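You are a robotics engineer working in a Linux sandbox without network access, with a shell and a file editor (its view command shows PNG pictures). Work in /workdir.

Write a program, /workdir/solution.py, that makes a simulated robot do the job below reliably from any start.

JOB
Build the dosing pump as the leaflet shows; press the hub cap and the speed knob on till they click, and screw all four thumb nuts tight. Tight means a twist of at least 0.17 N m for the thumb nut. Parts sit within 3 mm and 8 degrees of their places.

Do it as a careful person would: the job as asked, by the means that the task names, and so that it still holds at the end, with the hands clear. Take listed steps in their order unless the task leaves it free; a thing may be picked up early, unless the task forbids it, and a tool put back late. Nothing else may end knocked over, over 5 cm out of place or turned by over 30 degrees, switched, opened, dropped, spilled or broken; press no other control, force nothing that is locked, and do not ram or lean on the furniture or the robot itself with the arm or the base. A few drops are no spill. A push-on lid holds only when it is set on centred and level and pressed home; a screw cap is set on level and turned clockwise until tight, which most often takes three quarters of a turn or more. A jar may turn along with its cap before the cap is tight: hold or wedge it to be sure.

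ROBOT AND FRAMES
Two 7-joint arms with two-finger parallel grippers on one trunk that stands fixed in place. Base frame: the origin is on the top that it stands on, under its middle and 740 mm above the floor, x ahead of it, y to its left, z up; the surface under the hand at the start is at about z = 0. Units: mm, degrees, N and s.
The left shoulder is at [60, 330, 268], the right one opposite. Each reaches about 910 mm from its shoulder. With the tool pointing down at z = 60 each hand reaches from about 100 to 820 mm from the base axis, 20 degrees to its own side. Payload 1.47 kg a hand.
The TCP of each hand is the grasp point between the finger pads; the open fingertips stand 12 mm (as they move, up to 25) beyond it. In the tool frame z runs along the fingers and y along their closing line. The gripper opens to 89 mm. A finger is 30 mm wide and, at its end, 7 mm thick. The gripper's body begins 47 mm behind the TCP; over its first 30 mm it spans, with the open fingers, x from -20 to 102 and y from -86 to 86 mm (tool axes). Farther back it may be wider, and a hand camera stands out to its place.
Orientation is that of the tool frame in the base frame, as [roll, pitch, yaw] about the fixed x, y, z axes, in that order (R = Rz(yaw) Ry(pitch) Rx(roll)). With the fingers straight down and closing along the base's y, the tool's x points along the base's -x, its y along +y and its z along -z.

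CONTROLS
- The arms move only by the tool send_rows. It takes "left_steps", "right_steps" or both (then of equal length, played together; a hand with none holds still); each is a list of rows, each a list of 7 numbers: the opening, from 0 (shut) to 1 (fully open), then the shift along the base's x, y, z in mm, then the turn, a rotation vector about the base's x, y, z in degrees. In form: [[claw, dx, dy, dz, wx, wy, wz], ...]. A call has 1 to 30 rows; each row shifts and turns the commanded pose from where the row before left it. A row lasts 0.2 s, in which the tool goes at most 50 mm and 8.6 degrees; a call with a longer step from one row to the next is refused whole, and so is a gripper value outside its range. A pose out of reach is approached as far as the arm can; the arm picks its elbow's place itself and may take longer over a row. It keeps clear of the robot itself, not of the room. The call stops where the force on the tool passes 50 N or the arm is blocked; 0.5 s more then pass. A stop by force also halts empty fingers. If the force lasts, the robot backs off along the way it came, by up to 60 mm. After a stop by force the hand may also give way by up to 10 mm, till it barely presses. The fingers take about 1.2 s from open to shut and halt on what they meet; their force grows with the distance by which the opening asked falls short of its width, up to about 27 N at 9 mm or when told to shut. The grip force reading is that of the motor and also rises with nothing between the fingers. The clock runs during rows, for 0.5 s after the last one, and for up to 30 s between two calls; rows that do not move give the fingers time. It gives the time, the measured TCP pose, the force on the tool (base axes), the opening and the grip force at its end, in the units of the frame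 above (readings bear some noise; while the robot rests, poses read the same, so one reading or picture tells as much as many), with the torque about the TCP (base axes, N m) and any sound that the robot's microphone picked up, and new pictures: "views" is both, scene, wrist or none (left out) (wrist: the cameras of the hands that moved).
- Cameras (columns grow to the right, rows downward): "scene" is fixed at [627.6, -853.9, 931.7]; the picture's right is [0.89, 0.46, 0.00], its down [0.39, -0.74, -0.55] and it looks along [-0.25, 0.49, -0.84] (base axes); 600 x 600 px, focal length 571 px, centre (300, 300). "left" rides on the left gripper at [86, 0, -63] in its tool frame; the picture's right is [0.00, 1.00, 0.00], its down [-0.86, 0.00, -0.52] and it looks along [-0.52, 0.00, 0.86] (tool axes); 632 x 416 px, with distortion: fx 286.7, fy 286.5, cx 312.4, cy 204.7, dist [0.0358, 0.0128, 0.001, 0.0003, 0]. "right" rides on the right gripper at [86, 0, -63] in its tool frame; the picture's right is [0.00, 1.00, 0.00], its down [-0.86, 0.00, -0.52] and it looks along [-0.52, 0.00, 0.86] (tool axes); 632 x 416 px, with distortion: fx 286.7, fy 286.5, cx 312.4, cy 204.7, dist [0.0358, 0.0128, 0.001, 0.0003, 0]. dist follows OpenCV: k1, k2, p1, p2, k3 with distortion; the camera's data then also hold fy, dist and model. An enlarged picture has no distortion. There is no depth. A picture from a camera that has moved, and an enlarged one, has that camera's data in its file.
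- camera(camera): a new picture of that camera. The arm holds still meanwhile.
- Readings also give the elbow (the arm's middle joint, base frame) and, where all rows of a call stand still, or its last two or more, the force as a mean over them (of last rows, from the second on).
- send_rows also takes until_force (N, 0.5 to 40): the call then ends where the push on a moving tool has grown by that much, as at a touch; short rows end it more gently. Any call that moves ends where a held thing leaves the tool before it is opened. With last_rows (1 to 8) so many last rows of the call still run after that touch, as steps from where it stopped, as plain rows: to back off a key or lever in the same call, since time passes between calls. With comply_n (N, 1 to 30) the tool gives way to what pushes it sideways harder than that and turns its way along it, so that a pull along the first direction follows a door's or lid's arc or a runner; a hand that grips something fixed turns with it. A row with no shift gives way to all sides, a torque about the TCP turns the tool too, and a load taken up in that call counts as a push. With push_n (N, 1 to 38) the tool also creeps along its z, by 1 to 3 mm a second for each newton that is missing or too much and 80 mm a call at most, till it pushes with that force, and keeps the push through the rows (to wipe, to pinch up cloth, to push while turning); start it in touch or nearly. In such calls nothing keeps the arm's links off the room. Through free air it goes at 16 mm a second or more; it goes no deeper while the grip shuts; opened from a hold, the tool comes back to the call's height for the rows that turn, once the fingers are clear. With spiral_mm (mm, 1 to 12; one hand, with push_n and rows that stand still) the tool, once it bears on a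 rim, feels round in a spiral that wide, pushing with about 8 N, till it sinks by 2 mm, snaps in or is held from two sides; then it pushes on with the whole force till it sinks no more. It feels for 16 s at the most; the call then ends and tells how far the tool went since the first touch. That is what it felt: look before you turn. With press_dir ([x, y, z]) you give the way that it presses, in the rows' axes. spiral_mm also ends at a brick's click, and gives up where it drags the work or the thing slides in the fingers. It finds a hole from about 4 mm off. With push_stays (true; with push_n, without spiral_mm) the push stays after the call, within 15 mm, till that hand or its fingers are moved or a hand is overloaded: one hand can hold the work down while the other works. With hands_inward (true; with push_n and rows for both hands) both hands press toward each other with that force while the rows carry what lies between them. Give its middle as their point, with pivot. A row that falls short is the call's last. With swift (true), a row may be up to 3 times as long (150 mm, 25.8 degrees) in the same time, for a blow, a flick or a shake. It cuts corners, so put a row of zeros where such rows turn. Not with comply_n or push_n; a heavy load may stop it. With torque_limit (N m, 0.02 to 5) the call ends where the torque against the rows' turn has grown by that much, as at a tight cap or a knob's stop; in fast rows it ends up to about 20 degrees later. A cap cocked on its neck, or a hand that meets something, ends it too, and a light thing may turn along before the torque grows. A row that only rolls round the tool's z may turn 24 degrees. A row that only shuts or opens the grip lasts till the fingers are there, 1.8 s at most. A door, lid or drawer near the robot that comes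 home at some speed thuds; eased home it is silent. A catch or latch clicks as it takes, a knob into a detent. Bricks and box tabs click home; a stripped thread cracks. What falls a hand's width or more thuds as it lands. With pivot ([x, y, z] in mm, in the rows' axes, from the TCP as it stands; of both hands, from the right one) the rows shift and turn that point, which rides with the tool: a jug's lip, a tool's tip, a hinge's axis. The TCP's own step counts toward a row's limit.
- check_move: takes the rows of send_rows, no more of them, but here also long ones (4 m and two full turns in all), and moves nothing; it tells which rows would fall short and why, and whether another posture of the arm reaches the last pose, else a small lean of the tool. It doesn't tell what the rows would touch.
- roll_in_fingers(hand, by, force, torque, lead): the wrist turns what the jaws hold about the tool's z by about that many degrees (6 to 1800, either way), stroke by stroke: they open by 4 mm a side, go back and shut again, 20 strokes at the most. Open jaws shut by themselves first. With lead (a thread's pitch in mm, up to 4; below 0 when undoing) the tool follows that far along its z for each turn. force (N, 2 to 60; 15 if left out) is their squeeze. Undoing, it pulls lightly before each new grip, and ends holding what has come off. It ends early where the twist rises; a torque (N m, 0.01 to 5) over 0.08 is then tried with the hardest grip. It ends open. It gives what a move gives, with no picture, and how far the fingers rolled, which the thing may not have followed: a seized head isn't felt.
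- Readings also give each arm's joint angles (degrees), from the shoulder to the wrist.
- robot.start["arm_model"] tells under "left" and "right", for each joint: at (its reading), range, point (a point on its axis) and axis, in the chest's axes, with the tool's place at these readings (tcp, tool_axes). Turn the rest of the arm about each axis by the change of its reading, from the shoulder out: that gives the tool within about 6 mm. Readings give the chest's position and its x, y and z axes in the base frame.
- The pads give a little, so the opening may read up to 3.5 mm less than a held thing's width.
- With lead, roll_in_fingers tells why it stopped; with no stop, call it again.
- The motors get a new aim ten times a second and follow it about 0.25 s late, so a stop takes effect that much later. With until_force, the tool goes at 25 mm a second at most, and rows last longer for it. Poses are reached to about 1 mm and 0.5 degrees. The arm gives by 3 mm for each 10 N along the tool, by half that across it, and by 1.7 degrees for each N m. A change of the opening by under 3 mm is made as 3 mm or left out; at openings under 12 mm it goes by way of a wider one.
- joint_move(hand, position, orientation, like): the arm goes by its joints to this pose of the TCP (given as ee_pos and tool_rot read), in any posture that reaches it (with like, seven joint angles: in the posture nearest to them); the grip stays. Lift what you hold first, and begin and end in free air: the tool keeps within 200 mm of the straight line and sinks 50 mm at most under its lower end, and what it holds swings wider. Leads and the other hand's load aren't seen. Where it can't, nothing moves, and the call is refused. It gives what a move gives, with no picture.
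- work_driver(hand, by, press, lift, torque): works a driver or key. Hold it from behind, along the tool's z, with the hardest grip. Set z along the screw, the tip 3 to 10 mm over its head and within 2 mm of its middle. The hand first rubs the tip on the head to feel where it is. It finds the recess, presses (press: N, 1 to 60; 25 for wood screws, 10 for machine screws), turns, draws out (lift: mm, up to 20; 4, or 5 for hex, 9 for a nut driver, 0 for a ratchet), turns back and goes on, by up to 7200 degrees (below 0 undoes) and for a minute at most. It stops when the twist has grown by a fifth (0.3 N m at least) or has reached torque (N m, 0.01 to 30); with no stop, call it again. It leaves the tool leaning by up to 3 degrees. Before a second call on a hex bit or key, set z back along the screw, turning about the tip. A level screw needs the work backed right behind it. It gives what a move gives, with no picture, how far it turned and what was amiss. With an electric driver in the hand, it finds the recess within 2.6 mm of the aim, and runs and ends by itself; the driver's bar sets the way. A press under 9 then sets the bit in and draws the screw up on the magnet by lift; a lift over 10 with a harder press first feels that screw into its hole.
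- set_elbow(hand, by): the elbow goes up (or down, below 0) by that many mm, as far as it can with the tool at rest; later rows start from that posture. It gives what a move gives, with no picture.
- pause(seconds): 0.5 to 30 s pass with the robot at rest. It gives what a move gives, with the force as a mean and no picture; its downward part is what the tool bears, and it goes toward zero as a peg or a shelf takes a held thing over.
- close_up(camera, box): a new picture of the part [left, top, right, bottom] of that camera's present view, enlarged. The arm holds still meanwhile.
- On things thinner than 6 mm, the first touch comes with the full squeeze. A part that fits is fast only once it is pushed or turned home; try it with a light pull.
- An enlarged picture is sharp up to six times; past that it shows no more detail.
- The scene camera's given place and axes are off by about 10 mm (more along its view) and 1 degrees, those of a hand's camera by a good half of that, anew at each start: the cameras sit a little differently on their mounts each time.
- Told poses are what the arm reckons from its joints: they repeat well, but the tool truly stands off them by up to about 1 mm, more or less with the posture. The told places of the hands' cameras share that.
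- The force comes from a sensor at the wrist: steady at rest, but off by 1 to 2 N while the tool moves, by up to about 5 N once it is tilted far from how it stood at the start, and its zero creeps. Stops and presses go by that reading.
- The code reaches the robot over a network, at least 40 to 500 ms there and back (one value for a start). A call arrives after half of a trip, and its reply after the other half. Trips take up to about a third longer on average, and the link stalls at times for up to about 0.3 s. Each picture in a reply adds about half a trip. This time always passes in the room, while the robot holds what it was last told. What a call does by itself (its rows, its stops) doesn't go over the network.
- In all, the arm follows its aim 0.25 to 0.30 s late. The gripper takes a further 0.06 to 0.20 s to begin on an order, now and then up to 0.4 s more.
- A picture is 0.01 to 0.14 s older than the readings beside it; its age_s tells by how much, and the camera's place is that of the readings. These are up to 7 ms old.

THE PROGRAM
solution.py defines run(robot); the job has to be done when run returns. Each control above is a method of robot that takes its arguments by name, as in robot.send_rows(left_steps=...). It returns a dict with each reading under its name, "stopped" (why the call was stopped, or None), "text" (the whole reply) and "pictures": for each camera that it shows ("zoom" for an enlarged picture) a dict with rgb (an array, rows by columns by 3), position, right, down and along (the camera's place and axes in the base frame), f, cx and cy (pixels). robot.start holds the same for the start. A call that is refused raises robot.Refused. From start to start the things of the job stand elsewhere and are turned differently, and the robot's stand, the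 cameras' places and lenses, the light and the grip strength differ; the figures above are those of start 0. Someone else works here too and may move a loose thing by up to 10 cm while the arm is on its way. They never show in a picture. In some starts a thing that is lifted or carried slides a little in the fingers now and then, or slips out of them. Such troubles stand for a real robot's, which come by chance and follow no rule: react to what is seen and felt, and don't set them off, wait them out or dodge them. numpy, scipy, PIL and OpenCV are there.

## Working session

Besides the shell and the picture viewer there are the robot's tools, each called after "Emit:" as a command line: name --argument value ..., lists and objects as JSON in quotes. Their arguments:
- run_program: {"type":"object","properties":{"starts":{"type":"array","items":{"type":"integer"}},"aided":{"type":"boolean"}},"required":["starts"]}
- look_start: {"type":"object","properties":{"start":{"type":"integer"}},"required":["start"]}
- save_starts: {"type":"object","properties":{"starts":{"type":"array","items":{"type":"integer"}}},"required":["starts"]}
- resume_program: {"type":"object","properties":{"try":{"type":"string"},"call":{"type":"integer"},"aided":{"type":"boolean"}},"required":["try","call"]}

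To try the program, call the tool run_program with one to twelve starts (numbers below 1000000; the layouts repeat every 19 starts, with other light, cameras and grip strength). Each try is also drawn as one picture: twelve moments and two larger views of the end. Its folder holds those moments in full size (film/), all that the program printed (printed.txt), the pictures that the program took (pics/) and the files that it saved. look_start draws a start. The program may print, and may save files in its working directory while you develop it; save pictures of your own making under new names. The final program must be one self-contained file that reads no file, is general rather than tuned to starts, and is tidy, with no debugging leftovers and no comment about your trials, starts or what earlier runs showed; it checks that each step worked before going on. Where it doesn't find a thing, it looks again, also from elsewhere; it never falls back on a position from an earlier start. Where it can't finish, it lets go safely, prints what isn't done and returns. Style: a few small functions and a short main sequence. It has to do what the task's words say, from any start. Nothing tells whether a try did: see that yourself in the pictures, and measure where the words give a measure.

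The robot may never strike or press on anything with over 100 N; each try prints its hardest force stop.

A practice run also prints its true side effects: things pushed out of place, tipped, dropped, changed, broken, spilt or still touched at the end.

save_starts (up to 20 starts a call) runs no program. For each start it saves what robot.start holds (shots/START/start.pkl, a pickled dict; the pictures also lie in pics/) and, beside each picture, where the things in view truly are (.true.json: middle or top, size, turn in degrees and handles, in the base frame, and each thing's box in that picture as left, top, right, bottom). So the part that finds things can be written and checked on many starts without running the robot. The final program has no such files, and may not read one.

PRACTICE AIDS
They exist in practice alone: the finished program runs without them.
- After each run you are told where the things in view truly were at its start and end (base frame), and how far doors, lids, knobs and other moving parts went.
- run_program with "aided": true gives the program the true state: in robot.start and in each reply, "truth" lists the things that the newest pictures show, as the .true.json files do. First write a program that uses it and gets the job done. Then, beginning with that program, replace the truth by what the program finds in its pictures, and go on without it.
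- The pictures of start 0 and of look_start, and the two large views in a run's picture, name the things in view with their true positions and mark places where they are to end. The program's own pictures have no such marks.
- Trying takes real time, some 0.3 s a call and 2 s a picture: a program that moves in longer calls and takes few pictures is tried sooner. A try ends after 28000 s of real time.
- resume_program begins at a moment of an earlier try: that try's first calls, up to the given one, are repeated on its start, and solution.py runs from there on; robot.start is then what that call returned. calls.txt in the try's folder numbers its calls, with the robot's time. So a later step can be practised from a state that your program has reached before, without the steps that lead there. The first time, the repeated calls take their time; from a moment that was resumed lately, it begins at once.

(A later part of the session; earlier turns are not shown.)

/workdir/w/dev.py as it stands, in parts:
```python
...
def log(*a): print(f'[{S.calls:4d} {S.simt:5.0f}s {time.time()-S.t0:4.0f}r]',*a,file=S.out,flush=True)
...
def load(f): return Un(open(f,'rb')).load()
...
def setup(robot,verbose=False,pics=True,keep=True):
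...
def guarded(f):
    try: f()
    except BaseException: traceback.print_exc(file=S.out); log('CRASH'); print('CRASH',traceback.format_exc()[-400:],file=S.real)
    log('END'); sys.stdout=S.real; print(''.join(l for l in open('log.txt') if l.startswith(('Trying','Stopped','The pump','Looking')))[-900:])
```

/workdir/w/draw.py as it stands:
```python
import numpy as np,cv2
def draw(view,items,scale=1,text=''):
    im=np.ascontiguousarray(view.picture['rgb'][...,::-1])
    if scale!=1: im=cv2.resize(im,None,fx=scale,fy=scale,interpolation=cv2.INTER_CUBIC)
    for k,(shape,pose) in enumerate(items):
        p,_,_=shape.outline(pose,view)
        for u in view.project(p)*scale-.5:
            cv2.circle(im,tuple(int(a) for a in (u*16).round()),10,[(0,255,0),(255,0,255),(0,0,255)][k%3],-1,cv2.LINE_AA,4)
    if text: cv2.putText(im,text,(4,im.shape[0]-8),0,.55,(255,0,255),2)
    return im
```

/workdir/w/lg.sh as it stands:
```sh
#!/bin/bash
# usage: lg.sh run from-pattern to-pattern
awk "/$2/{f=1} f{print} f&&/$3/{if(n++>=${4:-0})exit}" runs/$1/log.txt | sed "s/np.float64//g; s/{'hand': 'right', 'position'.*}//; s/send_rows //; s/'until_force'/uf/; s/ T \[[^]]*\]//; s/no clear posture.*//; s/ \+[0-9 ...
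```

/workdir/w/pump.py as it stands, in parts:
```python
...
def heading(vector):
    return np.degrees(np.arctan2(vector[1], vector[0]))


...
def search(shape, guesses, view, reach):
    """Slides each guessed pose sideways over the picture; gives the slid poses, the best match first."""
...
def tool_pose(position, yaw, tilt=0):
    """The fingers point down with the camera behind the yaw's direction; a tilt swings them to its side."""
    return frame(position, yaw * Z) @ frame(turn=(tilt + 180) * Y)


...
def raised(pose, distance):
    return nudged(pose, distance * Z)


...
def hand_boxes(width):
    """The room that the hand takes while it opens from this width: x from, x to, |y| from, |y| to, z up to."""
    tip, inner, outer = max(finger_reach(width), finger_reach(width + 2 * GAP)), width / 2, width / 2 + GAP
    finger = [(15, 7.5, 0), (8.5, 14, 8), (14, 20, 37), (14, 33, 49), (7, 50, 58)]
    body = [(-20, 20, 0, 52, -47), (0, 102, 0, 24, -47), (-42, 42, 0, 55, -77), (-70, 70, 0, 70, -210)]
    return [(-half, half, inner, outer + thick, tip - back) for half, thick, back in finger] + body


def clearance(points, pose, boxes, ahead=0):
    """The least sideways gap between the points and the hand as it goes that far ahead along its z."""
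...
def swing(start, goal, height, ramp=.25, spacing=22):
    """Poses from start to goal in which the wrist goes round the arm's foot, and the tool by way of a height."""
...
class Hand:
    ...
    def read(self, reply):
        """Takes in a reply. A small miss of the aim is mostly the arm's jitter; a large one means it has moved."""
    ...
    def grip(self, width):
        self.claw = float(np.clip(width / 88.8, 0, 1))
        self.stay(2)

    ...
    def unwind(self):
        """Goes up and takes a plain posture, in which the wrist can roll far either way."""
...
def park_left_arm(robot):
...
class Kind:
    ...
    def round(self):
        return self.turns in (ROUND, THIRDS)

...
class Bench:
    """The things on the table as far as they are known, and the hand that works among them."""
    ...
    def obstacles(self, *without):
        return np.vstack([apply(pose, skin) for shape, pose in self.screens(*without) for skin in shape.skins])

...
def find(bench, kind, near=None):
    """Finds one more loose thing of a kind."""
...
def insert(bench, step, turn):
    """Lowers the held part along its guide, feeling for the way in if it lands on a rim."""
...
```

View /workdir/start0/pics/000_scene.png

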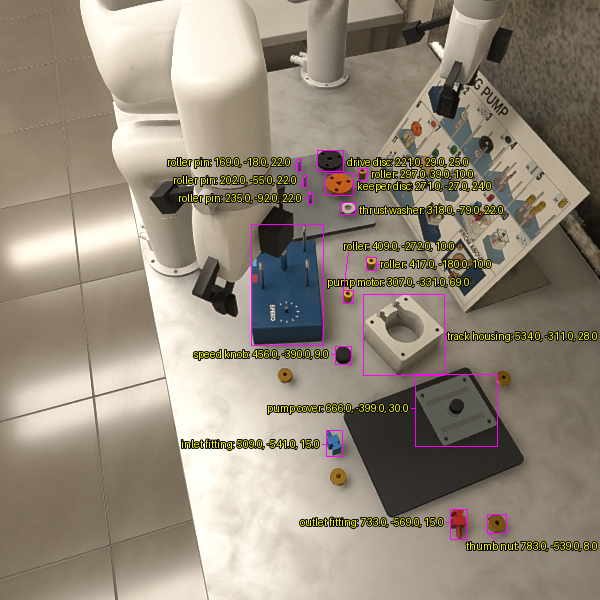

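```bash
cd /workdir && cat w/dev.py w/t_route.py w/t_plan.py; for s in 39 43 48 49 53 54 56 47; do echo "== $s"; cat runs/025_start$s/printed.txt | cut -c1-220 | head -20; done
```

```text
"""Development wrapper: logs, annotated pictures, checkpoints."""
import sys,os,time,pickle,traceback,importlib
sys.path.insert(0,'/workdir/w')
import numpy as np,cv2
import pump as P
from draw import draw
np.set_printoptions(suppress=True,precision=2,linewidth=220)
NAMES={id(v):k for k,v in vars(P).items() if isinstance(v,(P.Shape,P.Kind))}
GLOB={k:v for k,v in vars(P).items() if isinstance(v,(P.Shape,P.Kind))}
for i,st in enumerate(getattr(P,'STEPS',[])):
    GLOB[f'step{i}']=st; NAMES[id(st)]=f'step{i}'
    if id(st.guide) not in NAMES: GLOB[f'guide{i}']=st.guide; NAMES[id(st.guide)]=f'guide{i}'
for w in range(0,91): GLOB[f'fingers{w}']=None
class S: limit=2500; shorts=0; maxshort=150; calls=0; t0=time.time(); robot=None; n=0; depth=0; truth=None; simt=0; fing={}
def log(*a): print(f'[{S.calls:4d} {S.simt:5.0f}s {time.time()-S.t0:4.0f}r]',*a,file=S.out,flush=True)
def ps(p):
    return f'({p[0,3]:.1f},{p[1,3]:.1f},{p[2,3]:.1f} y{P.heading(p[:,0]):.1f} l{P.lean(p):.1f})'
def ts(p):
    r,h,roll=P.wrist(p); tilt=np.degrees(np.arctan2(p[2,0],-p[2,2]))
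    return f'({p[0,3]:.1f},{p[1,3]:.1f},{p[2,3]:.1f} roll{roll:.0f} tilt{tilt:.1f} wr{r:.0f})'
class Spy:
    def __init__(s,r): s._r=r; s.start=r.start; s.Refused=r.Refused
    def __getattr__(s,n):
        f=getattr(s._r,n)
        def g(**k):
            S.calls+=1
            if S.calls>S.limit or S.shorts>S.maxshort: raise KeyboardInterrupt('budget')
            try: r=f(**k)
            except Exception as e: log('REFUSED',n,e); raise
            S.simt=r.get('time',S.simt)
            pass
            if r.get('truth'): S.truth=r['truth']
            S.joints=r.get('right_joint angles',getattr(S,'joints',0))
            opts={a:b for a,b in k.items() if not a.endswith('_steps')}
            if n=='check_move':
                if 'short' in r['text']: S.shorts+=1; log('  check:',r['text'][r['text'].find('(row'):][:170].replace('\n',' '))
            elif n not in('camera','close_up'):
                known=('time','left_','right_','chest')
                extra=' | '.join(l for l in r['text'].split('\n') if l.strip() and not l.strip().startswith(known) and 'joints allow' not in l).replace('right hand out of reach, approached as far as the arm can','OOR')
                rows=k.get('right_steps',[])
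                if opts or r['stopped'] or extra not in getattr(S,'plain',()) or S.verbose:
                    extra=extra.replace('(right hand): the force on the tool changed by as much as was asked; the commanded pose now lies on the row\'s line, as far along as the tool got','TOUCH')
                    log(f'  {n} n={len(rows)}',opts,np.array(r['right_ee_pos']),'w',r['right_width'],'F',np.array(r['right_ft_force']),'T',np.array(r['right_wrist_torque']),*(['J',np.array(r['right_joint angles']).round()] if S.verbose or n!='send_rows' else []),extra[:700])
                if not opts and not r['stopped'] and not hasattr(S,'plain'): S.plain=(extra,'')
            return r
        return g
def wrap(owner,name,after=None,before=None):
    f=getattr(owner,name,None)
    if f is None: return
    def g(*a,**k):
        if before: before(*a,**k)
        S.depth+=name in('refine','locate')
        try: r=f(*a,**k)
        finally: S.depth-=name in('refine','locate')
        if after: after(r,*a,**k)
        return r
    setattr(owner,name,g)
def save_fit(shape,start,fit,view):
    S.n+=1; nm=NAMES.get(id(shape),'?')
    d=P.apply(fit.pose,shape.middle)-P.apply(start,shape.middle)
    log(f'  fit#{S.n} {nm} {ps(fit.pose)} d={d} t={P.turn_between(start,fit.pose)} share={fit.share:.2f} len={fit.length:.0f}')
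    if S.pics:
        cv2.imwrite(f'fit{S.n:03d}.jpg',draw(view,[(shape,fit.pose)],1,f'{S.n} {nm} {fit.share:.2f}'))
def on_refine(fit,shape,pose,views,*a,**k):
    if S.depth==0 and len(views)==1: save_fit(shape,pose,fit,views[0])
def on_locate(fit,shape,guesses,view,*a,**k):
    if S.depth==0: save_fit(shape,guesses[0],fit,view)
class Pk(pickle.Pickler):
    def persistent_id(s,o):
        if isinstance(o,Spy): return 'robot'
        if id(o) in NAMES: return NAMES[id(o)]
        if id(o) in S.fing: return S.fing[id(o)]
class Un(pickle.Unpickler):
    def persistent_load(s,i): return S.robot if i=='robot' else P.fingers(int(i[7:])) if i.startswith('fingers') else GLOB[i]
def dump(o,f):
    P.View.__getstate__=lambda v:{**v.__dict__,'blurred':{}}
    Pk(open(f,'wb')).dump(o)
def load(f): return Un(open(f,'rb')).load()
def checkpoint(bench,name):
    views=bench.views
    if name!='stock': bench.views=[]
    dump((bench,S.calls,S.n),f'cp_{name}.pkl'); bench.views=views; log('CHECKPOINT',name,'call',S.calls)
def setup(robot,verbose=False,pics=True,keep=True):
    S.out=open('log.txt','w'); S.real=sys.stdout; sys.stdout=S.out; S.robot=Spy(robot); S.verbose=verbose; S.pics=pics; S.t0=time.time()
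    wrap(P,'refine',on_refine); wrap(P,'locate',on_locate)
    wrap(P,'fingers',lambda r,w:S.fing.__setitem__(id(r),f'fingers{w}'))
    def on_look(v,*a,**k):
        if keep: dump((v,a[0].pose,a[0].width),f'view{S.calls:04d}.pkl')
    wrap(P.Hand,'look',on_look)
    wrap(P.Bench,'travel',lambda r,b,g:log('  travel ->',ts(b.hand.pose),np.round(S.joints)))
    wrap(P,'examine',lambda r,b,k,s:log('examine',k.name,s,'->',r and (r.kind.name,r.middle,ps(r.pose))))
    wrap(P,'calibrate',lambda r,b:log('calibrated',b.hand.mount[:3,3],P.turn_between(np.eye(4),b.hand.mount),'motor',ps(b.pump[None].pose),'centre',P.apply(b.pump[None].pose,(30,0,69))))
    wrap(P,'find_large',lambda r,sh,*a,**k:log('large',NAMES[id(sh)],ps(r)))
    wrap(P,'direct_plan',lambda r,b,t,s:log('direct',t.kind.name,ps(t.pose),r and ('pick',ts(t.pose@P.at(yaw=r[1])@r[0].pose),'turn',r[2])))
    wrap(P,'righting_plan',lambda r,b,t:log('righting',t.kind.name,ps(t.pose),r and ('pick',ts(t.pose@r.pose),'w',round(r.width,1),'tipping',round(r.tipping),'cost',round(r.cost,1))))
    wrap(P,'take',lambda r,b,t,g:log('taken w',b.hand.width,'hold',b.hold[:3,3],'nominal',P.inv(g.pose)[:3,3]))
    wrap(P,'see_hold',lambda r,b:log('hold',b.hold[:3,3],'axis',b.hold[:3,2]*57.3,'w',b.hand.width))
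    wrap(P,'aim',lambda r,b,s,t:(log('aim',ts(r)),setattr(S,'goal',r)))
    wrap(P.Hand,'feel',lambda r,h,g,*a,**k:log('  feel left',round(r,1),'off goal',(h.pose-getattr(S,'goal',g))[:3,3] if P.norm((h.pose-getattr(S,'goal',g))[:2,3])<10 else (h.pose-g)[:3,3],P.turn_between(g,h.pose)))
    wrap(P,'find_leaflet',lambda r,*a:log('leaflet',ps(r)))
    return S.robot
def guarded(f):
    try: f()
    except BaseException: traceback.print_exc(file=S.out); log('CRASH'); print('CRASH',traceback.format_exc()[-400:],file=S.real)
    log('END'); sys.stdout=S.real; print(''.join(l for l in open('log.txt') if l.startswith(('Trying','Stopped','The pump','Looking')))[-900:])
import sys,time; sys.path.insert(0,'/workdir/w')
from dev import *
b,_,_=load('/workdir/runs/025_start39/cp_9.pkl')
p=np.array([64.8,-159,30.6])
best=min((P.tool_pose(p,y,-22) for y in np.arange(0,360,1.)),key=lambda q:abs(P.wrist(q)[2]-228)+abs(P.wrist(q)[0]-225))
goal=P.backed(best,60); print(ts(goal))
pts=b.obstacles(); boxes=P.hand_boxes(28)
print(P.clearance(pts,goal,boxes,15))
for h,r in((200,.25),(200,0),(300,0)):
    print(h,r)
    for q in P.swing(b.hand.aim,goal,h,r):
        c=P.clearance(pts,q,boxes,15)
        if c<13: print('  ',ts(q),round(c,1),[NAMES.get(id(s)) for s,po in b.screens() if P.clearance(np.vstack([P.apply(po,k) for k in s.skins]),q,boxes,15)<13])
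import sys,time; sys.path.insert(0,'/workdir/w')
from dev import *
def show(hand,plans):
    for c,poses,g in sorted(plans,key=lambda e:e[0])[:4]:
        print('     ',round(c,1),ts(poses[0]),'w',round(g.width,1),'tip',round(g.tipping),'gcost',round(g.cost,1))
P.first_in_reach=show
for r in sys.argv[1:]:
    b,_,_=load(f'/workdir/runs/{r}/cp_stock.pkl')
    for t in b.loose:
        if P.lean(t.pose)>5 or P.norm((t.middle-P.BASE)[:2])<170:
            t0=time.time(); print(r,t.kind.name,ps(t.pose)); P.righting_plan(b,t); print('   time',round(time.time()-t0,1))
== 39
Trying again, since there is no free way.
Trying again, since there is no free way.
Trying again, since there is no free way.
Trying again, since the arm fell short.
Trying again, since there is no free way.
Stopped, since there is no free way. Not done: hub cap, track housing, inlet fitting, outlet fitting, cover, thumb nut, thumb nut, thumb nut, thumb nut, speed knob

== 43
Trying again, since the roller is not where it was.
Trying again, since the roller is not where it was.
Trying again, since the roller is not where it was.
Trying again, since the roller is not where it was.
Trying again, since the roller is not where it was.
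Stopped, since the roller is not where it was. Not done: roller, keeper disc, hub cap, track housing, inlet fitting, outlet fitting, cover, thumb nut, thumb nut, thumb nut, thumb nut, speed knob

== 48
Trying again, since the roller was not gripped.
Stopped, since the roller was not found. Not done: roller, roller, keeper disc, hub cap, track housing, inlet fitting, outlet fitting, cover, thumb nut, thumb nut, thumb nut, thumb nut, speed knob

== 49
Trying again, since the speed knob is not where it was.
Trying again, since the speed knob is not where it was.
Trying again, since the speed knob is not where it was.
Trying again, since the speed knob was not gripped.
Trying again, since the speed knob cannot be gripped where it lies.
Stopped, since the speed knob cannot be gripped where it lies. Not done: speed knob

== 53
Trying again, since the roller pin is not in its place.
Trying again, since the roller pin was not gripped.
Trying again, since the roller pin was not gripped.
Trying again, since the roller pin was not gripped.
Trying again, since the roller pin was not gripped.
Stopped, since the roller pin was not gripped. Not done: roller pin, roller, roller, roller, keeper disc, hub cap, track housing, inlet fitting, outlet fitting, cover, thumb nut, thumb nut, thumb nut, thumb nut, speed kn

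== 54
Looking again, since the track housing was not found.
Trying again, since the arm stopped in row 5 (right hand): the held thing left the tool; the commanded pose is now the measured one.
Trying again, since the cover is not where it was.
Stopped, since the cover was not found. Not done: cover, thumb nut, thumb nut, thumb nut, thumb nut, speed knob

== 56
Trying again, since something is in the way of the roller.
Trying again, since something is in the way of the roller.
Trying again, since there is no free way.
Trying again, since there is no free way.
Trying again, since there is no free way.
The pump is built.

== 47
Trying again, since the roller was not gripped.
The pump is built.
```

```bash
cd /workdir && cat > solution.py <<'EOF'
import sys; sys.path.insert(0,'/workdir/w')
from dev import *
def run(robot):
    robot=setup(robot)
    def main():
        b=P.Bench(robot); h=b.hand
        P.park_left_arm(robot)
        h.unwind()
        pts=b.obstacles(); boxes=P.hand_boxes(40); h.grip(40)
        for z in (60,200,400):
          for x,y in ((0,-200),(0,-160),(0,-130),(0,-100),(0,-70),(0,-40),(40,-100),(80,-80),(80,-40),(120,0),(90,0),(60,0)):
            out=[]
            for roll in (90,180,270):
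                p=np.array([x,y,z],float)
                pose=P.tool_pose(p,P.heading(p-P.BASE)+roll)
                path=P.swing(h.aim,P.raised(pose,0),max(z,300))
                rows=h.rows(path[::-1 - len(path) // 25][::-1], 2000, 170)
                t=robot._r.check_move(right_steps=rows)['text']
                k=t.find('(row')
                out.append((roll,round(P.clearance(pts,pose,boxes),0),t[k:k+90].replace('\n',' ') if 'short' in t else 'ok'))
            log(x,y,z,out)
    guarded(main)
EOF
cat > w/t_share.py <<'EOF'
import re,glob,collections
import numpy as np
d=collections.defaultdict(list); e=collections.defaultdict(list)
for f in glob.glob('/workdir/runs/02[35]_start*/log.txt'):
    L=open(f).read().split('\n'); fits=[]
    for l in L:
        m=re.search(r'fit#\d+ (\S+) \((.*?) y\S+ l(\S+)\).*share=(\S+) len=(\d+)',l)
        if m: fits.append((m[1],float(m[3]),float(m[4]),int(m[5])))
        elif 'travel' in l: fits=[]
        elif '] examine' in l and fits:
            best=max(fits,key=lambda x:x[2]*x[3]**.25)
            (e if l.rstrip().endswith('None') else d)[best[0]].append((best[2],best[3],round(best[1]),f.split('/')[3][-2:]))
for k in d:
    print(k,'OK  ',sorted(d[k])[:9], 'median',np.median([x[0] for x in d[k]]))
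    print(k,'none',sorted(e[k])[::-1][:9],len(e[k]))
EOF
python3 w/t_share.py
```

```text
HOUSING OK   [(0.62, 1017, 0, '43'), (0.63, 1018, 0, '43'), (0.7, 916, 0, '49'), (0.7, 922, 0, '47'), (0.74, 917, 0, '30'), (0.74, 917, 0, '53'), (0.74, 917, 0, '53'), (0.75, 918, 0, '30'), (0.75, 922, 0, '54')] median 0.75
HOUSING none [(0.36, 915, 0, '54'), (0.35, 923, 0, '54'), (0.34, 915, 0, '54'), (0.34, 914, 0, '54'), (0.33, 925, 0, '54'), (0.33, 923, 0, '54'), (0.33, 917, 0, '54'), (0.33, 917, 0, '54'), (0.33, 915, 0, '54')] 10
COVER OK   [(0.45, 816, 0, '54'), (0.61, 814, 0, '43'), (0.67, 814, 0, '43'), (0.69, 727, 0, '30'), (0.76, 729, 0, '47'), (0.77, 815, 0, '54'), (0.79, 726, 0, '49'), (0.79, 729, 0, '56'), (0.79, 729, 0, '56')] median 0.79
COVER none [(0.44, 816, 0, '54'), (0.44, 814, 0, '54'), (0.44, 814, 0, '54'), (0.44, 814, 0, '54'), (0.44, 813, 0, '54'), (0.43, 816, 0, '54'), (0.43, 814, 0, '54'), (0.43, 813, 0, '54'), (0.43, 812, 0, '54')] 17
KEEPER OK   [(0.62, 373, 0, '43'), (0.67, 372, 0, '43'), (0.83, 369, 0, '20'), (0.83, 372, 0, '47'), (0.84, 369, 0, '29'), (0.85, 372, 0, '53'), (0.85, 372, 0, '54'), (0.85, 373, 0, '39'), (0.85, 373, 0, '53')] median 0.85
KEEPER none [] 0
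DRIVE OK   [(0.67, 369, 0, '43'), (0.72, 366, 0, '56'), (0.75, 368, 0, '47'), (0.76, 364, 0, '54'), (0.76, 365, 0, '30'), (0.77, 368, 0, '39'), (0.78, 366, 0, '31'), (0.78, 369, 0, '20'), (0.79, 364, 0, '48')] median 0.775
DRIVE none [] 0
WASHER OK   [(0.69, 265, 0, '43'), (0.69, 267, 0, '56'), (0.74, 265, 0, '47'), (0.74, 265, 0, '53'), (0.75, 265, 0, '30'), (0.76, 264, 0, '49'), (0.76, 265, 0, '54'), (0.77, 263, 0, '39'), (0.79, 265, 0, '20')] median 0.76
WASHER none [] 0
PIN OK   [(0.45, 89, 18, '53'), (0.51, 49, 24, '53'), (0.52, 48, 25, '53'), (0.52, 49, 24, '53'), (0.52, 49, 24, '53'), (0.52, 80, 0, '29'), (0.64, 91, 0, '56'), (0.65, 80, 0, '43'), (0.65, 82, 0, '49')] median 0.7
PIN none [(0.41, 106, 88, '53'), (0.33, 79, 0, '53'), (0.32, 79, 0, '53')] 3
CAP OK   [(0.68, 213, 180, '56'), (0.69, 176, 90, '56'), (0.7, 164, 0, '43'), (0.72, 109, 90, '56'), (0.72, 184, 180, '20'), (0.73, 164, 0, '43'), (0.73, 184, 180, '39'), (0.73, 185, 180, '39'), (0.73, 187, 180, '56')] median 0.76
CAP none [] 0
NUT OK   [(0.54, 168, 90, '30'), (0.58, 161, 90, '30'), (0.6, 211, 0, '43'), (0.61, 203, 0, '30'), (0.62, 211, 0, '43'), (0.63, 210, 0, '43'), (0.63, 211, 0, '47'), (0.64, 199, 0, '29'), (0.64, 210, 0, '49')] median 0.69
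NUT none [(0.99, 35, 101, '43'), (0.97, 41, 101, '43'), (0.97, 20, 102, '43'), (0.96, 42, 101, '43'), (0.96, 24, 101, '43'), (0.93, 21, 102, '43'), (0.91, 12, 88, '48'), (0.56, 155, 85, '48'), (0.54, 154, 94, '48')] 32
ROLLER OK   [(0.67, 65, 90, '43'), (0.67, 108, 90, '43'), (0.69, 67, 90, '43'), (0.69, 159, 0, '43'), (0.7, 93, 90, '43'), (0.7, 97, 90, '43'), (0.71, 97, 90, '43'), (0.73, 174, 0, '53'), (0.74, 174, 0, '47')] median 0.8
ROLLER none [(0.5, 146, 88, '48'), (0.44, 146, 92, '48'), (0.44, 146, 90, '48'), (0.42, 146, 90, '48'), (0.29, 146, 68, '48'), (0.29, 83, 74, '48'), (0.2, 146, 105, '48'), (0.2, 146, 68, '48'), (0.19, 172, 0, '48')] 12
FITTING OK   [(0.52, 338, 83, '30'), (0.54, 382, 124, '47'), (0.55, 365, 90, '54'), (0.56, 344, 90, '30'), (0.57, 325, 90, '31'), (0.58, 305, 0, '39'), (0.58, 339, 88, '47'), (0.58, 343, 90, '49'), (0.59, 269, 0, '30')] median 0.63
FITTING none [(0.29, 335, 107, '49')] 1
KNOB OK   [(0.46, 158, 64, '49'), (0.46, 158, 65, '49'), (0.48, 121, 78, '49'), (0.48, 158, 91, '54'), (0.5, 210, 0, '56'), (0.51, 210, 0, '56'), (0.6, 182, 0, '49'), (0.6, 187, 0, '39'), (0.63, 207, 0, '43')] median 0.64
KNOB none [(0.45, 158, 103, '53'), (0.45, 158, 100, '47'), (0.45, 158, 91, '30'), (0.44, 159, 80, '30'), (0.44, 158, 87, '49'), (0.42, 158, 67, '49'), (0.41, 158, 100, '49'), (0.39, 140, 89, '49'), (0.34, 118, 28, '30')] 18
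```

Emit:
run_program --starts '[0]'

```text
start 0: the program ran to its end; ended at 46 s after 112 calls; force stops 0; side effects: none; picture: runs/027_start0/film.png
truly, at the start (base frame, mm): pump motor middle [307.0, -331.0, 69.0], turned -59.0 degrees; thrust washer middle [318.0, -79.0, 22.0], turned -48.0 degrees; drive disc middle [221.0, 29.0, 25.0], turned -48.0 degrees; roller pin middle [169.0, -18.0, 22.0], turned -48.0 degrees; roller middle [297.0, 39.0, 10.0], turned -30.0 degrees; roller pin middle [202.0, -55.0, 22.0], turned -48.0 degrees; roller middle [409.0, -272.0, 10.0], turned 71.0 degrees; roller pin middle [235.0, -92.0, 22.0], turned -48.0 degrees; roller middle [417.0, -180.0, 10.0], turned -148.0 degrees; keeper disc middle [271.0, -27.0, 24.0], turned -48.0 degrees; track housing middle [534.0, -311.0, 28.0], turned -115.0 degrees; inlet fitting middle [509.0, -541.0, 15.0], turned -129.0 degrees; outlet fitting middle [733.0, -569.0, 15.0], turned 27.0 degrees; pump cover middle [666.0, -399.0, 30.0], turned -41.0 degrees; speed knob middle [456.0, -390.0, 9.0], turned 128.0 degrees; thumb nut middle [783.0, -539.0, 8.0], turned -49.0 degrees
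truly, at the end (base frame, mm): pump motor middle [307.0, -331.0, 69.0], turned -59.0 degrees; thrust washer middle [318.0, -79.0, 22.0], turned -48.0 degrees; drive disc middle [221.0, 29.0, 25.0], turned -48.0 degrees; roller pin middle [169.0, -18.0, 22.0], turned -48.0 degrees; roller middle [297.0, 39.0, 10.0], turned -30.0 degrees; roller pin middle [202.0, -55.0, 22.0], turned -48.0 degrees; roller middle [409.0, -272.0, 10.0], turned 71.0 degrees; roller pin middle [235.0, -92.0, 22.0], turned -48.0 degrees; roller middle [417.0, -180.0, 10.0], turned -148.0 degrees; keeper disc middle [271.0, -27.0, 24.0], turned -48.0 degrees; track housing middle [534.0, -311.0, 28.0], turned -115.0 degrees; inlet fitting middle [509.0, -541.0, 15.0], turned -129.0 degrees; outlet fitting middle [733.0, -569.0, 15.0], turned 27.0 degrees; pump cover middle [666.0, -399.0, 30.0], turned -41.0 degrees; hub cap middle [145.0, -267.0, 7.0], turned 65.0 degrees; speed knob middle [456.0, -390.0, 9.0], turned 128.0 degrees
```

```bash
cd /workdir && cut -c18-400 runs/027_start0/log.txt | sed 's/np.float64//g; s/right hand//g' | cut -c1-330; cat > w/t_near.py <<'EOF'
import pickle,numpy as np
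L=pickle.load(open('/workdir/w/layouts.pkl','rb'))
print(type(L), len(L))
k=list(L.keys())[0] if isinstance(L,dict) else 0
print(str(L[k])[:900])
EOF
python3 w/t_near.py
```

```text
r]   send_rows n=0 {} [ 375.3 -529.9  370.9] w 88.8 F [ 0.  -0.1  0. ] T [0.01 0.   0.  ] 
r]   joint_move n=0 {'hand': 'right', 'position': [380.9345914401526, -533.4723273989423, 340.0], 'orientation': [180.0, 1.2722218725854067e-14, -32.37467142891078], 'like': [-32.37467142891077, -15, 0, 110, 0, 95, 0]} [ 380.5 -533.4  339.5] w 88.8 F [-0.2 -0.1  0.1] T [ 0.01 -0.02  0.  ] J [-44. -19.   9. 118.   3.  82.  -3.] 
r] 0 -200 60 [(90, (22.0), '(row 23: joint 2, 4 at its end (1 is at the shoulder); short by 30.0 mm and 2.0 degrees; a'), (180, (25.0), '(row 23: joint 2, 4 at its end (1 is at the shoulder); short by 29.0 mm and 4.0 degrees; a'), (270, (22.0), '(row 20: joint 2, 4 at its end (1 is at the shoulder); short by 28.0 mm and 6.0 degr
r] 0 -160 60 [(90, (25.0), 'ok'), (180, (23.0), 'ok'), (270, (25.0), 'ok')]
r] 0 -130 60 [(90, (8.0), 'ok'), (180, (-1.0), "(row 23: the arm would meet the robot's body; short by 28.0 mm and 3.0 degrees; another po"), (270, (8.0), 'ok')]
r] 0 -100 60 [(90, (-7.0), 'ok'), (180, (-12.0), "(row 23: the arm would meet the robot's body; short by 19.0 mm and 2.0 degrees; no clear p"), (270, (-7.0), 'ok')]
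r] 0 -70 60 [(90, (-26.0), "(row 24: the arm would meet the robot's body; short by 21.0 mm and 1.0 degrees; no clear p"), (180, (-23.0), "(row 24: the arm would meet the robot's body; short by 5.0 mm and 1.0 degrees; no clear po"), (270, (-26.0), "(row 17: the arm would meet the robot's body; short by 35.0 mm and 7.0 degrees; no
r] 0 -40 60 [(90, (-35.0), "(row 24: the arm would meet the robot's body; short by 37.0 mm and 1.0 degrees; no clear p"), (180, (-33.0), "(row 23: the arm would meet the robot's body; short by 9.0 mm and 1.0 degrees; no clear po"), (270, (-35.0), "(row 17: the arm would meet the robot's body; short by 38.0 mm and 7.0 degrees; no
r] 40 -100 60 [(90, (-5.0), 'ok'), (180, (-12.0), 'ok'), (270, (-5.0), 'ok')]
r] 80 -80 60 [(90, (-7.0), 'ok'), (180, (-12.0), 'ok'), (270, (-7.0), 'ok')]
r] 80 -40 60 [(90, (-12.0), 'ok'), (180, (-13.0), 'ok'), (270, (-12.0), "(row 18: the arm would meet the robot's body; short by 40.0 mm and 8.0 degrees; another po")]
r] 120 0 60 [(90, (21.0), 'ok'), (180, (-9.0), 'ok'), (270, (-12.0), 'ok')]
r] 90 0 60 [(90, (-6.0), 'ok'), (180, (-17.0), 'ok'), (270, (-12.0), "(row 18: the arm would meet the robot's body; short by 31.0 mm and 6.0 degrees; no clear p")]
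r] 60 0 60 [(90, (-22.0), "(row 25: the arm would meet the robot's body; short by 9.0 mm and 0.0 degrees; no clear po"), (180, (-35.0), "(row 25: the arm would meet the robot's body; short by 34.0 mm and 4.0 degrees; no clear p"), (270, (-22.0), "(row 18: the arm would meet the robot's body; short by 13.0 mm and 2.0 degrees; no 
r] 0 -200 200 [(90, (25.0), 'ok'), (180, (25.0), 'ok'), (270, (25.0), 'ok')]
r] 0 -160 200 [(90, (25.0), 'ok'), (180, (25.0), 'ok'), (270, (25.0), 'ok')]
r] 0 -130 200 [(90, (25.0), 'ok'), (180, (1.0), 'ok'), (270, (25.0), 'ok')]
r] 0 -100 200 [(90, (2.0), 'ok'), (180, (-11.0), "(row 21: the arm would meet the robot's body; short by 9.0 mm and 2.0 degrees; no clear po"), (270, (2.0), 'ok')]
r] 0 -70 200 [(90, (-26.0), 'ok'), (180, (-23.0), 'ok'), (270, (-26.0), 'ok')]
r] 0 -40 200 [(90, (-34.0), "(row 22: the arm would meet the robot's body; short by 15.0 mm and 1.0 degrees; no clear p"), (180, (-33.0), "(row 22: the arm would meet the robot's body; short by 20.0 mm and 3.0 degrees; no clear p"), (270, (-34.0), "(row 17: the arm would meet the robot's body; short by 36.0 mm and 10.0 degrees; 
r] 40 -100 200 [(90, (9.0), 'ok'), (180, (-12.0), 'ok'), (270, (9.0), 'ok')]
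r] 80 -80 200 [(90, (-7.0), 'ok'), (180, (-7.0), 'ok'), (270, (-7.0), 'ok')]
r] 80 -40 200 [(90, (-12.0), 'ok'), (180, (-12.0), 'ok'), (270, (-12.0), 'ok')]
r] 120 0 200 [(90, (24.0), 'ok'), (180, (21.0), 'ok'), (270, (-8.0), 'ok')]
r] 90 0 200 [(90, (-4.0), 'ok'), (180, (-5.0), 'ok'), (270, (-11.0), 'ok')]
r] 60 0 200 [(90, (-22.0), 'ok'), (180, (-35.0), 'ok'), (270, (-22.0), "(row 17: the arm would meet the robot's body; short by 19.0 mm and 5.0 degrees; no clear p")]
r] 0 -200 400 [(90, (25.0), 'ok'), (180, (25.0), 'ok'), (270, (25.0), 'ok')]
r] 0 -160 400 [(90, (25.0), 'ok'), (180, (25.0), 'ok'), (270, (25.0), 'ok')]
r] 0 -130 400 [(90, (25.0), 'ok'), (180, (1.0), 'ok'), (270, (25.0), 'ok')]
r] 0 -100 400 [(90, (2.0), 'ok'), (180, (-12.0), 'ok'), (270, (2.0), 'ok')]
r] 0 -70 400 [(90, (-27.0), 'ok'), (180, (-25.0), 'ok'), (270, (-27.0), 'ok')]
r] 0 -40 400 [(90, (-35.0), 'ok'), (180, (-33.0), 'ok'), (270, (-35.0), 'ok')]
r] 40 -100 400 [(90, (9.0), 'ok'), (180, (-12.0), 'ok'), (270, (9.0), 'ok')]
r] 80 -80 400 [(90, (-7.0), 'ok'), (180, (-7.0), 'ok'), (270, (-7.0), 'ok')]
r] 80 -40 400 [(90, (-12.0), 'ok'), (180, (-12.0), 'ok'), (270, (-12.0), 'ok')]
r] 120 0 400 [(90, (23.0), 'ok'), (180, (20.0), 'ok'), (270, (-8.0), 'ok')]
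r] 90 0 400 [(90, (-5.0), 'ok'), (180, (-5.0), 'ok'), (270, (-11.0), 'ok')]
r] 60 0 400 [(90, (-21.0), 'ok'), (180, (-35.0), 'ok'), (270, (-21.0), 'ok')]
r] END
<class 'dict'> 19
[{'name': 'pump motor', 'centre': [322.0, -295.0, 69.0], 'size': [190.0, 125.0, 138.0], 'yaw': -45.0, 'tilt': 0, 'foot_top_z': [0.0, 138.0]}, {'name': 'thrust washer', 'centre': [266.0, -88.0, 22.0], 'size': [30.0, 30.0, 4.0], 'yaw': -45.0, 'tilt': 0, 'foot_top_z': [20.0, 24.0]}, {'name': 'drive disc', 'centre': [164.0, 14.0, 25.0], 'size': [58.0, 58.0, 9.0], 'yaw': -45.0, 'tilt': 0, 'foot_top_z': [20.0, 29.0]}, {'name': 'roller', 'centre': [187.0, -296.0, 10.0], 'size': [18.0, 17.0, 20.0], 'yaw': -63.0, 'tilt': 0, 'foot_top_z': [0.0, 20.0]}, {'name': 'roller', 'centre': [199.0, -336.0, 10.0], 'size': [18.0, 17.0, 20.0], 'yaw': -138.0, 'tilt': 0, 'foot_top_z': [0.0, 20.0]}, {'name': 'roller', 'centre': [300.0, -114.0, 22.0], 'size': [18.0, 17.0, 20.0], 'yaw': -19.0, 'tilt': 0, 'foot_top_z': [12.0, 32.0]}, {'name': 'keeper disc', 'centre': [217.0, -39.0, 24.0], 'size': [58.0, 58.0, 7.0], 
```

```bash
cd /workdir && grep -n "Trying\|=== STEP" runs/025_start56/log.txt | head -40; W=230 w/lg.sh 025_start56 "STEP 7" "STEP 8" | grep -v "fit#" | head -70
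```

```text
122:[ 104   198s  243r] === STEP 0 thrust washer
141:[ 125   236s  276r] === STEP 1 drive disc
161:[ 147   272s  311r] === STEP 2 roller pin
182:[ 170   309s  339r] === STEP 3 roller pin
202:[ 192   341s  363r] === STEP 4 roller pin
221:[ 213   371s  387r] === STEP 5 roller
241:[ 234   411s  419r] === STEP 6 roller
314:[ 310   501s  493r] === STEP 7 roller
332:Trying again, since something is in the way of the roller.
353:Trying again, since something is in the way of the roller.
411:[ 419   643s  615r] === STEP 8 keeper disc
431:[ 443   687s  649r] === STEP 9 hub cap
434:Trying again, since there is no free way.
438:Trying again, since there is no free way.
442:Trying again, since there is no free way.
645:[ 642  1043s  956r] === STEP 10 track housing
676:[ 666  1083s  990r] === STEP 11 inlet fitting
832:[ 690  1129s 1030r] === STEP 12 outlet fitting
988:[ 714  1173s 1068r] === STEP 13 cover
1018:[ 737  1209s 1098r] === STEP 14 thumb nut
1048:[ 760  1243s 1124r] === STEP 15 thumb nut
1078:[ 783  1277s 1150r] === STEP 16 thumb nut
1109:[ 807  1316s 1182r] === STEP 17 thumb nut
1138:[ 829  1349s 1208r] === STEP 18 speed knob
[ 310   501s] === STEP 7 roller
[ 311   501s]   check: (row 21: joint 2, 4 at its end (1 is at the shoulder); short by 24.0 mm and 1.0 degrees; another posture of the arm reaches the last pose)
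[ 312   501s]   check: (row 19: joint 2, 4 at its end (1 is at the shoulder); short by 21.0 mm and 0.0 degrees; another posture of the arm reaches the last pose)
[ 313   501s]   check: (row 23: joint 2, 4 at its end (1 is at the shoulder); short by 27.0 mm and 1.0 degrees; another posture of the arm reaches the last pose)
[ 314   501s]   check: (row 16: joint 2, 4 at its end (1 is at the shoulder); short by 8.0 mm and 1.0 degrees; another posture of the arm reaches the last pose)
[ 315   501s]   check: (row 16: joint 2, 4 at its end (1 is at the shoulder); short by 28.0 mm and 0.0 degrees; another posture of the arm reaches the last pose)
[ 316   501s]   check: (row 21: joint 2, 4 at its end (1 is at the shoulder); short by 22.0 mm and 1.0 degrees; another posture of the arm reaches the last pose)
[ 317   501s]   check: (row 13: joint 2, 4 at its end (1 is at the shoulder); short by 18.0 mm and 1.0 degrees; another posture of the arm reaches the last pose)
[ 318   501s]   check: (row 16: joint 2, 4 at its end (1 is at the shoulder); short by 12.0 mm and 1.0 degrees; another posture of the arm reaches the last pose)
[ 319   501s]   check: (row 18: joint 2, 4 at its end (1 is at the shoulder); short by 21.0 mm and 0.0 degrees; another posture of the arm reaches the last pose)
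[ 320   501s]   check: (row 23: joint 2, 4 at its end (1 is at the shoulder); short by 22.0 mm and 1.0 degrees; another posture of the arm reaches the last pose)
[ 321   501s]   check: (row 21: joint 2, 4 at its end (1 is at the shoulder); short by 30.0 mm and 2.0 degrees; another posture of the arm reaches the last pose)
[ 323   501s] direct roller (217.1,-378.8,0.0 y0.5 l0.0) ('pick', '(222.1,-378.7,38.6 roll197 tilt-0.0 wr169)', 'turn', 15)
[ 327   514s]   set_elbow n=0 {'hand': 'right', 'by': 100} [ 222.  -378.5   98.7] w 23.9 F [-0.1 -0.3  0.1] J [ 12. -75. -41. 181. -41.  74.  12.] OOR: row 1
[ 327   514s]   travel -> (222.0,-378.5,98.7 roll197 tilt-0.1 wr170) [ 12. -75. -41. 181. -41.  74.  12.]
[ 330   519s]   n=6 {uf: 6} [ 224.3 -379.8   39.3] w 23.9 F [-0.3  0.   0.1] 
[ 330   519s]   feel left 2.5 off goal [ 2.24 -0.89  0.7 ] [ 0.19  0.6  -0.02]
Trying again, since something is in the way of the roller.
[ 335   529s]   joint_move n=0  [ 424.8 -438.6  339.9] w 23.9 F [-0.3 -0.1  0. ] J [-25. -19.   7. 118.   2.  81.  -2.] 
[ 337   533s]   travel -> (242.1,-406.7,116.1 roll164 tilt-20.2 wr295) [-32. -29.   3. 162.   8.  67.  13.]
[ 338   533s] examine roller [ 217.12 -378.76    0.03] -> ('roller', array([ 217.12, -378.89,   10.  ]), '(217.1,-378.9,0.0 y-0.0 l0.0)')
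[ 339   533s]   check: (row 14: joint 2, 4 at its end (1 is at the shoulder); short by 26.0 mm and 1.0 degrees; another posture of the arm reaches the last pose)
[ 340   533s]   check: (row 22: joint 2, 4 at its end (1 is at the shoulder); short by 11.0 mm and 0.0 degrees; another posture of the arm reaches the last pose)
[ 341   533s]   check: (row 15: joint 2, 4 at its end (1 is at the shoulder); short by 26.0 mm and 1.0 degrees; another posture of the arm reaches the last pose)
[ 342   533s]   check: (row 22: joint 2, 4 at its end (1 is at the shoulder); short by 30.0 mm and 0.0 degrees; another posture of the arm reaches the last pose)
[ 343   533s]   check: (row 18: joint 2, 4 at its end (1 is at the shoulder); short by 29.0 mm and 0.0 degrees; another posture of the arm reaches the last pose)
[ 344   533s]   check: (row 14: joint 2, 4 at its end (1 is at the shoulder); short by 17.0 mm and 1.0 degrees; another posture of the arm reaches the last pose)
[ 345   533s]   check: (row 14: joint 2, 4 at its end (1 is at the shoulder); short by 20.0 mm and 0.0 degrees; another posture of the arm reaches the last pose)
[ 346   533s]   check: (row 18: joint 2, 4 at its end (1 is at the shoulder); short by 15.0 mm and 0.0 degrees; another posture of the arm reaches the last pose)
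[ 348   533s] direct roller (217.1,-378.9,0.0 y-0.0 l0.0) ('pick', '(222.1,-378.9,38.6 roll197 tilt-0.0 wr169)', 'turn', 15)
[ 352   547s]   set_elbow n=0 {'hand': 'right', 'by': 100} [ 222.6 -378.9   98.9] w 23.9 F [ 0.1 -0.3 -0.1] J [ 11. -75. -41. 181. -41.  74.  12.] OOR: row 1
[ 352   547s]   travel -> (222.6,-378.9,98.9 roll197 tilt0.0 wr170) [ 11. -75. -41. 181. -41.  74.  12.]
[ 355   551s]   n=7 {uf: 6} [ 223.  -379.8   49.1] w 23.9 F [ 0.  -0.1  0. ] OOR: row 6 (row 6: joint 2, 4 at its end (1 is at the shoulder); short by 6.0 mm and 0.0 degrees)
[ 355   551s]   feel left 10.6 off goal [ 0.99 -0.94 10.5 ] [-0.1   0.1  -0.21]
Trying again, since something is in the way of the roller.
[ 359   561s]   joint_move n=0  [ 425.3 -438.   339.9] w 23.9 F [ 0.1 -0.4 -0.1] J [-26. -19.   8. 118.   3.  81.  -2.] 
[ 361   565s]   travel -> (242.0,-406.7,116.3 roll164 tilt-20.0 wr294) [-33. -30.   4. 162.   8.  67.  13.]
[ 362   565s] examine roller [ 217.12 -378.89    0.03] -> ('roller', array([ 217.12, -378.95,   10.  ]), '(217.1,-379.0,0.0 y-0.1 l0.0)')
[ 363   565s]   check: (row 14: joint 2, 4 at its end (1 is at the shoulder); short by 25.0 mm and 1.0 degrees; another posture of the arm reaches the last pose)
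[ 364   565s]   check: (row 22: joint 2, 4 at its end (1 is at the shoulder); short by 11.0 mm and 0.0 degrees; another posture of the arm reaches the last pose)
[ 365   565s]   check: (row 15: joint 2, 4 at its end (1 is at the shoulder); short by 25.0 mm and 1.0 degrees; another posture of the arm reaches the last pose)
[ 366   565s]   check: (row 22: joint 2, 4 at its end (1 is at the shoulder); short by 30.0 mm and 0.0 degrees; another posture of the arm reaches the last pose)
[ 367   565s]   check: (row 18: joint 2, 4 at its end (1 is at the shoulder); short by 30.0 mm and 0.0 degrees; another posture of the arm reaches the last pose)
[ 368   565s]   check: (row 14: joint 2, 4 at its end (1 is at the shoulder); short by 13.0 mm and 0.0 degrees; another posture of the arm reaches the last pose)
[ 369   565s]   check: (row 14: joint 2, 4 at its end (1 is at the shoulder); short by 20.0 mm and 0.0 degrees; another posture of the arm reaches the last pose)
[ 370   565s]   check: (row 18: joint 2, 4 at its end (1 is at the shoulder); short by 16.0 mm and 0.0 degrees; another posture of the arm reaches the last pose)
[ 371   565s]   check: (row 21: joint 2, 4 at its end (1 is at the shoulder); short by 13.0 mm and 0.0 degrees; another posture of the arm reaches the last pose)
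[ 372   565s]   check: (row 15: joint 2, 4 at its end (1 is at the shoulder); short by 13.0 mm and 1.0 degrees; another posture of the arm reaches the last pose)
[ 373   565s]   check: (row 21: joint 2, 4 at its end (1 is at the shoulder); short by 19.0 mm and 0.0 degrees; another posture of the arm reaches the last pose)
[ 374   565s]   check: (row 14: joint 2, 4 at its end (1 is at the shoulder); short by 26.0 mm and 1.0 degrees; another posture of the arm reaches the last pose)
[ 375   565s]   check: (row 18: joint 2, 4 at its end (1 is at the shoulder); short by 20.0 mm and 0.0 degrees; another posture of the arm reaches the last pose)
[ 376   565s]   check: (row 23: joint 2, 4 at its end (1 is at the shoulder); short by 28.0 mm and 0.0 degrees; another posture of the arm reaches the last pose)
[ 377   565s]   check: (row 16: joint 4, 7 at its end (1 is at the shoulder); short by 35.0 mm and 1.0 degrees; another posture of the arm reaches the last pose)
[ 378   565s]   check: (row 14: joint 2, 4 at its end (1 is at the shoulder); short by 12.0 mm and 0.0 degrees; another posture of the arm reaches the last pose)
[ 378   565s] direct roller (217.1,-379.0,0.0 y-0.1 l0.0) None
[ 379   565s] righting roller (217.1,-379.0,0.0 y-0.1 l0.0) ('pick', '(217.1,-385.0,30.4 roll137 tilt-22.0 wr230)', 'w', (18.0), 'tipping', 0, 'cost', (2.0))
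[ 382   587s]   travel -> (217.0,-408.1,85.8 roll140 tilt-22.3 wr248) [-44. -36.  -1. 173.  18.  60.  34.]
[ 385   591s]   n=6 {uf: 6} [ 217.3 -384.    30.5] w 23.9 F [-0.1 -0.4  0.4] 
[ 385   591s]   feel left 0.6 off goal [0.22 0.5  0.11] [-0.1  -0.19 -0.06]
[ 387   595s] taken w 17.2 hold [ 6.38  0.   30.43] nominal [ 5.75  0.   30.46]
[ 390   599s]   travel -> (400.8,-625.3,90.2 roll180 tilt-21.5 wr561) [-39.  23.  -2. 108.   1.  70.  -1.]
[ 391   599s] hold [ 7.25  0.07 29.89] axis [-21.41   0.02 -53.15] w 17.2
[ 393   604s]   n=12 {uf: 3} [ 400.  -625.    30.5] w 17.2 F [ 0.  -0.2  0.6] stopped in row 12 TOUCH
[ 393   604s]   feel left 3.1 off goal [0.59 0.05 3.  ] [-0.02  0.02 -0.08]
[ 397   610s]   travel -> (396.6,-621.6,123.1 roll180 tilt-0.1 wr446) [-40.   4.  -0. 131.  -0.  45.   0.]
[ 398   610s] examine roller [ 396.67 -622.14    0.03] -> ('roller', array([ 396.96, -621.54,   10.  ]), '(397.0,-621.5,0.0 y-0.0 l0.0)')
[ 400   610s] direct roller (397.0,-621.5,0.0 y-0.0 l0.0) ('pick', '(397.0,-621.5,31.1 roll176 tilt-0.0 wr446)', 'turn', 15)
[ 403   618s]   travel -> (396.9,-621.9,91.3 roll176 tilt0.0 wr446) [-40.   8.  -1. 133.  -0.  40.   4.]
[ 406   622s]   n=7 {uf: 6} [ 396.8 -621.6   30.9] w 23.7 F [ 0.4 -0.2  0.1] 
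[ 406   622s]   feel left 0.3 off goal [-0.2  -0.09 -0.2 ] [ 0.21 -0.21 -0.26]
```

```bash
cd /workdir && cat > w/t_near.py <<'EOF'
import pickle,numpy as np
L=pickle.load(open('/workdir/w/layouts.pkl','rb'))
for k in sorted(L):
    out=[]
    for t in L[k]:
        c=np.array(t['centre']); r=np.hypot(c[0]-60,c[1]+330); b=np.degrees(np.arctan2(c[1]+330,c[0]-60))
        if r<235 or r>730: out.append(f"{t['name']} r{r:.0f} b{b:.0f}"+(' T' if t['tilt']>5 else ''))
    m=L[k][0]; print(k,len(L[k]),'motor',m['centre'][:2],m['yaw'],'|','; '.join(out))
EOF
python3 w/t_near.py
```

```text
0 17 motor [307.0, -331.0] -59.0 | thumb nut r753 b-16; hub cap r106 b37
1 19 motor [333.0, -313.0] 81.0 | hub cap r168 b84 T; speed knob r128 b70
2 17 motor [280.0, -396.0] -134.0 | pump motor r230 b-17; roller pin r220 b71; roller r130 b16; roller pin r200 b58; roller r169 b24; roller pin r190 b44; outlet fitting r759 b-19; hub cap r100 b136
3 16 motor [337.0, -318.0] -123.0 | roller r149 b39
4 17 motor [261.0, -340.0] 35.0 | pump motor r201 b-3; roller pin r223 b59; roller r115 b83; speed knob r109 b44
5 16 motor [500.0, -261.0] -57.0 | roller r229 b19 T; roller r162 b63
6 17 motor [332.0, -304.0] -45.0 | roller r115 b62; roller r154 b97; roller r155 b9; inlet fitting r764 b-15
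7 17 motor [387.0, -298.0] 139.0 | roller r176 b97; roller pin r234 b55; track housing r168 b-19; speed knob r94 b45
8 16 motor [307.0, -453.0] -138.0 | roller pin r234 b55; roller r119 b69
9 16 motor [274.0, -403.0] 23.0 | pump motor r226 b-19; roller pin r234 b55; roller r137 b80; outlet fitting r737 b-12 T
10 17 motor [332.0, -304.0] -45.0 | roller r113 b40 T; roller pin r234 b55; roller r123 b59; hub cap r148 b-23; thumb nut r736 b-17
11 18 motor [332.0, -304.0] -45.0 | speed knob r219 b-13; roller r139 b-4; roller r128 b70
12 17 motor [280.0, -359.0] 128.0 | pump motor r222 b-8; roller pin r229 b56; roller r124 b95; inlet fitting r736 b-15 T
13 19 motor [322.0, -295.0] -45.0 | roller r131 b15; roller r139 b-2; thumb nut r773 b-15
14 22 motor [322.0, -311.0] -49.0 | hub cap r198 b55; speed knob r164 b-14; roller pin r234 b55
15 20 motor [354.0, -285.0] -70.0 | inlet fitting r750 b-20 T; roller pin r234 b55; roller r157 b91
16 16 motor [308.0, -358.0] 47.0 | roller r116 b21; roller pin r234 b55; outlet fitting r766 b-18 T; speed knob r114 b83
17 16 motor [342.0, -306.0] -44.0 | roller r164 b102; roller r113 b75; roller pin r228 b61; inlet fitting r767 b-14; hub cap r148 b45; speed knob r153 b-9
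18 17 motor [337.0, -289.0] 15.0 | roller pin r220 b77; roller r165 b-18; roller pin r198 b65; hub cap r116 b103 T
```

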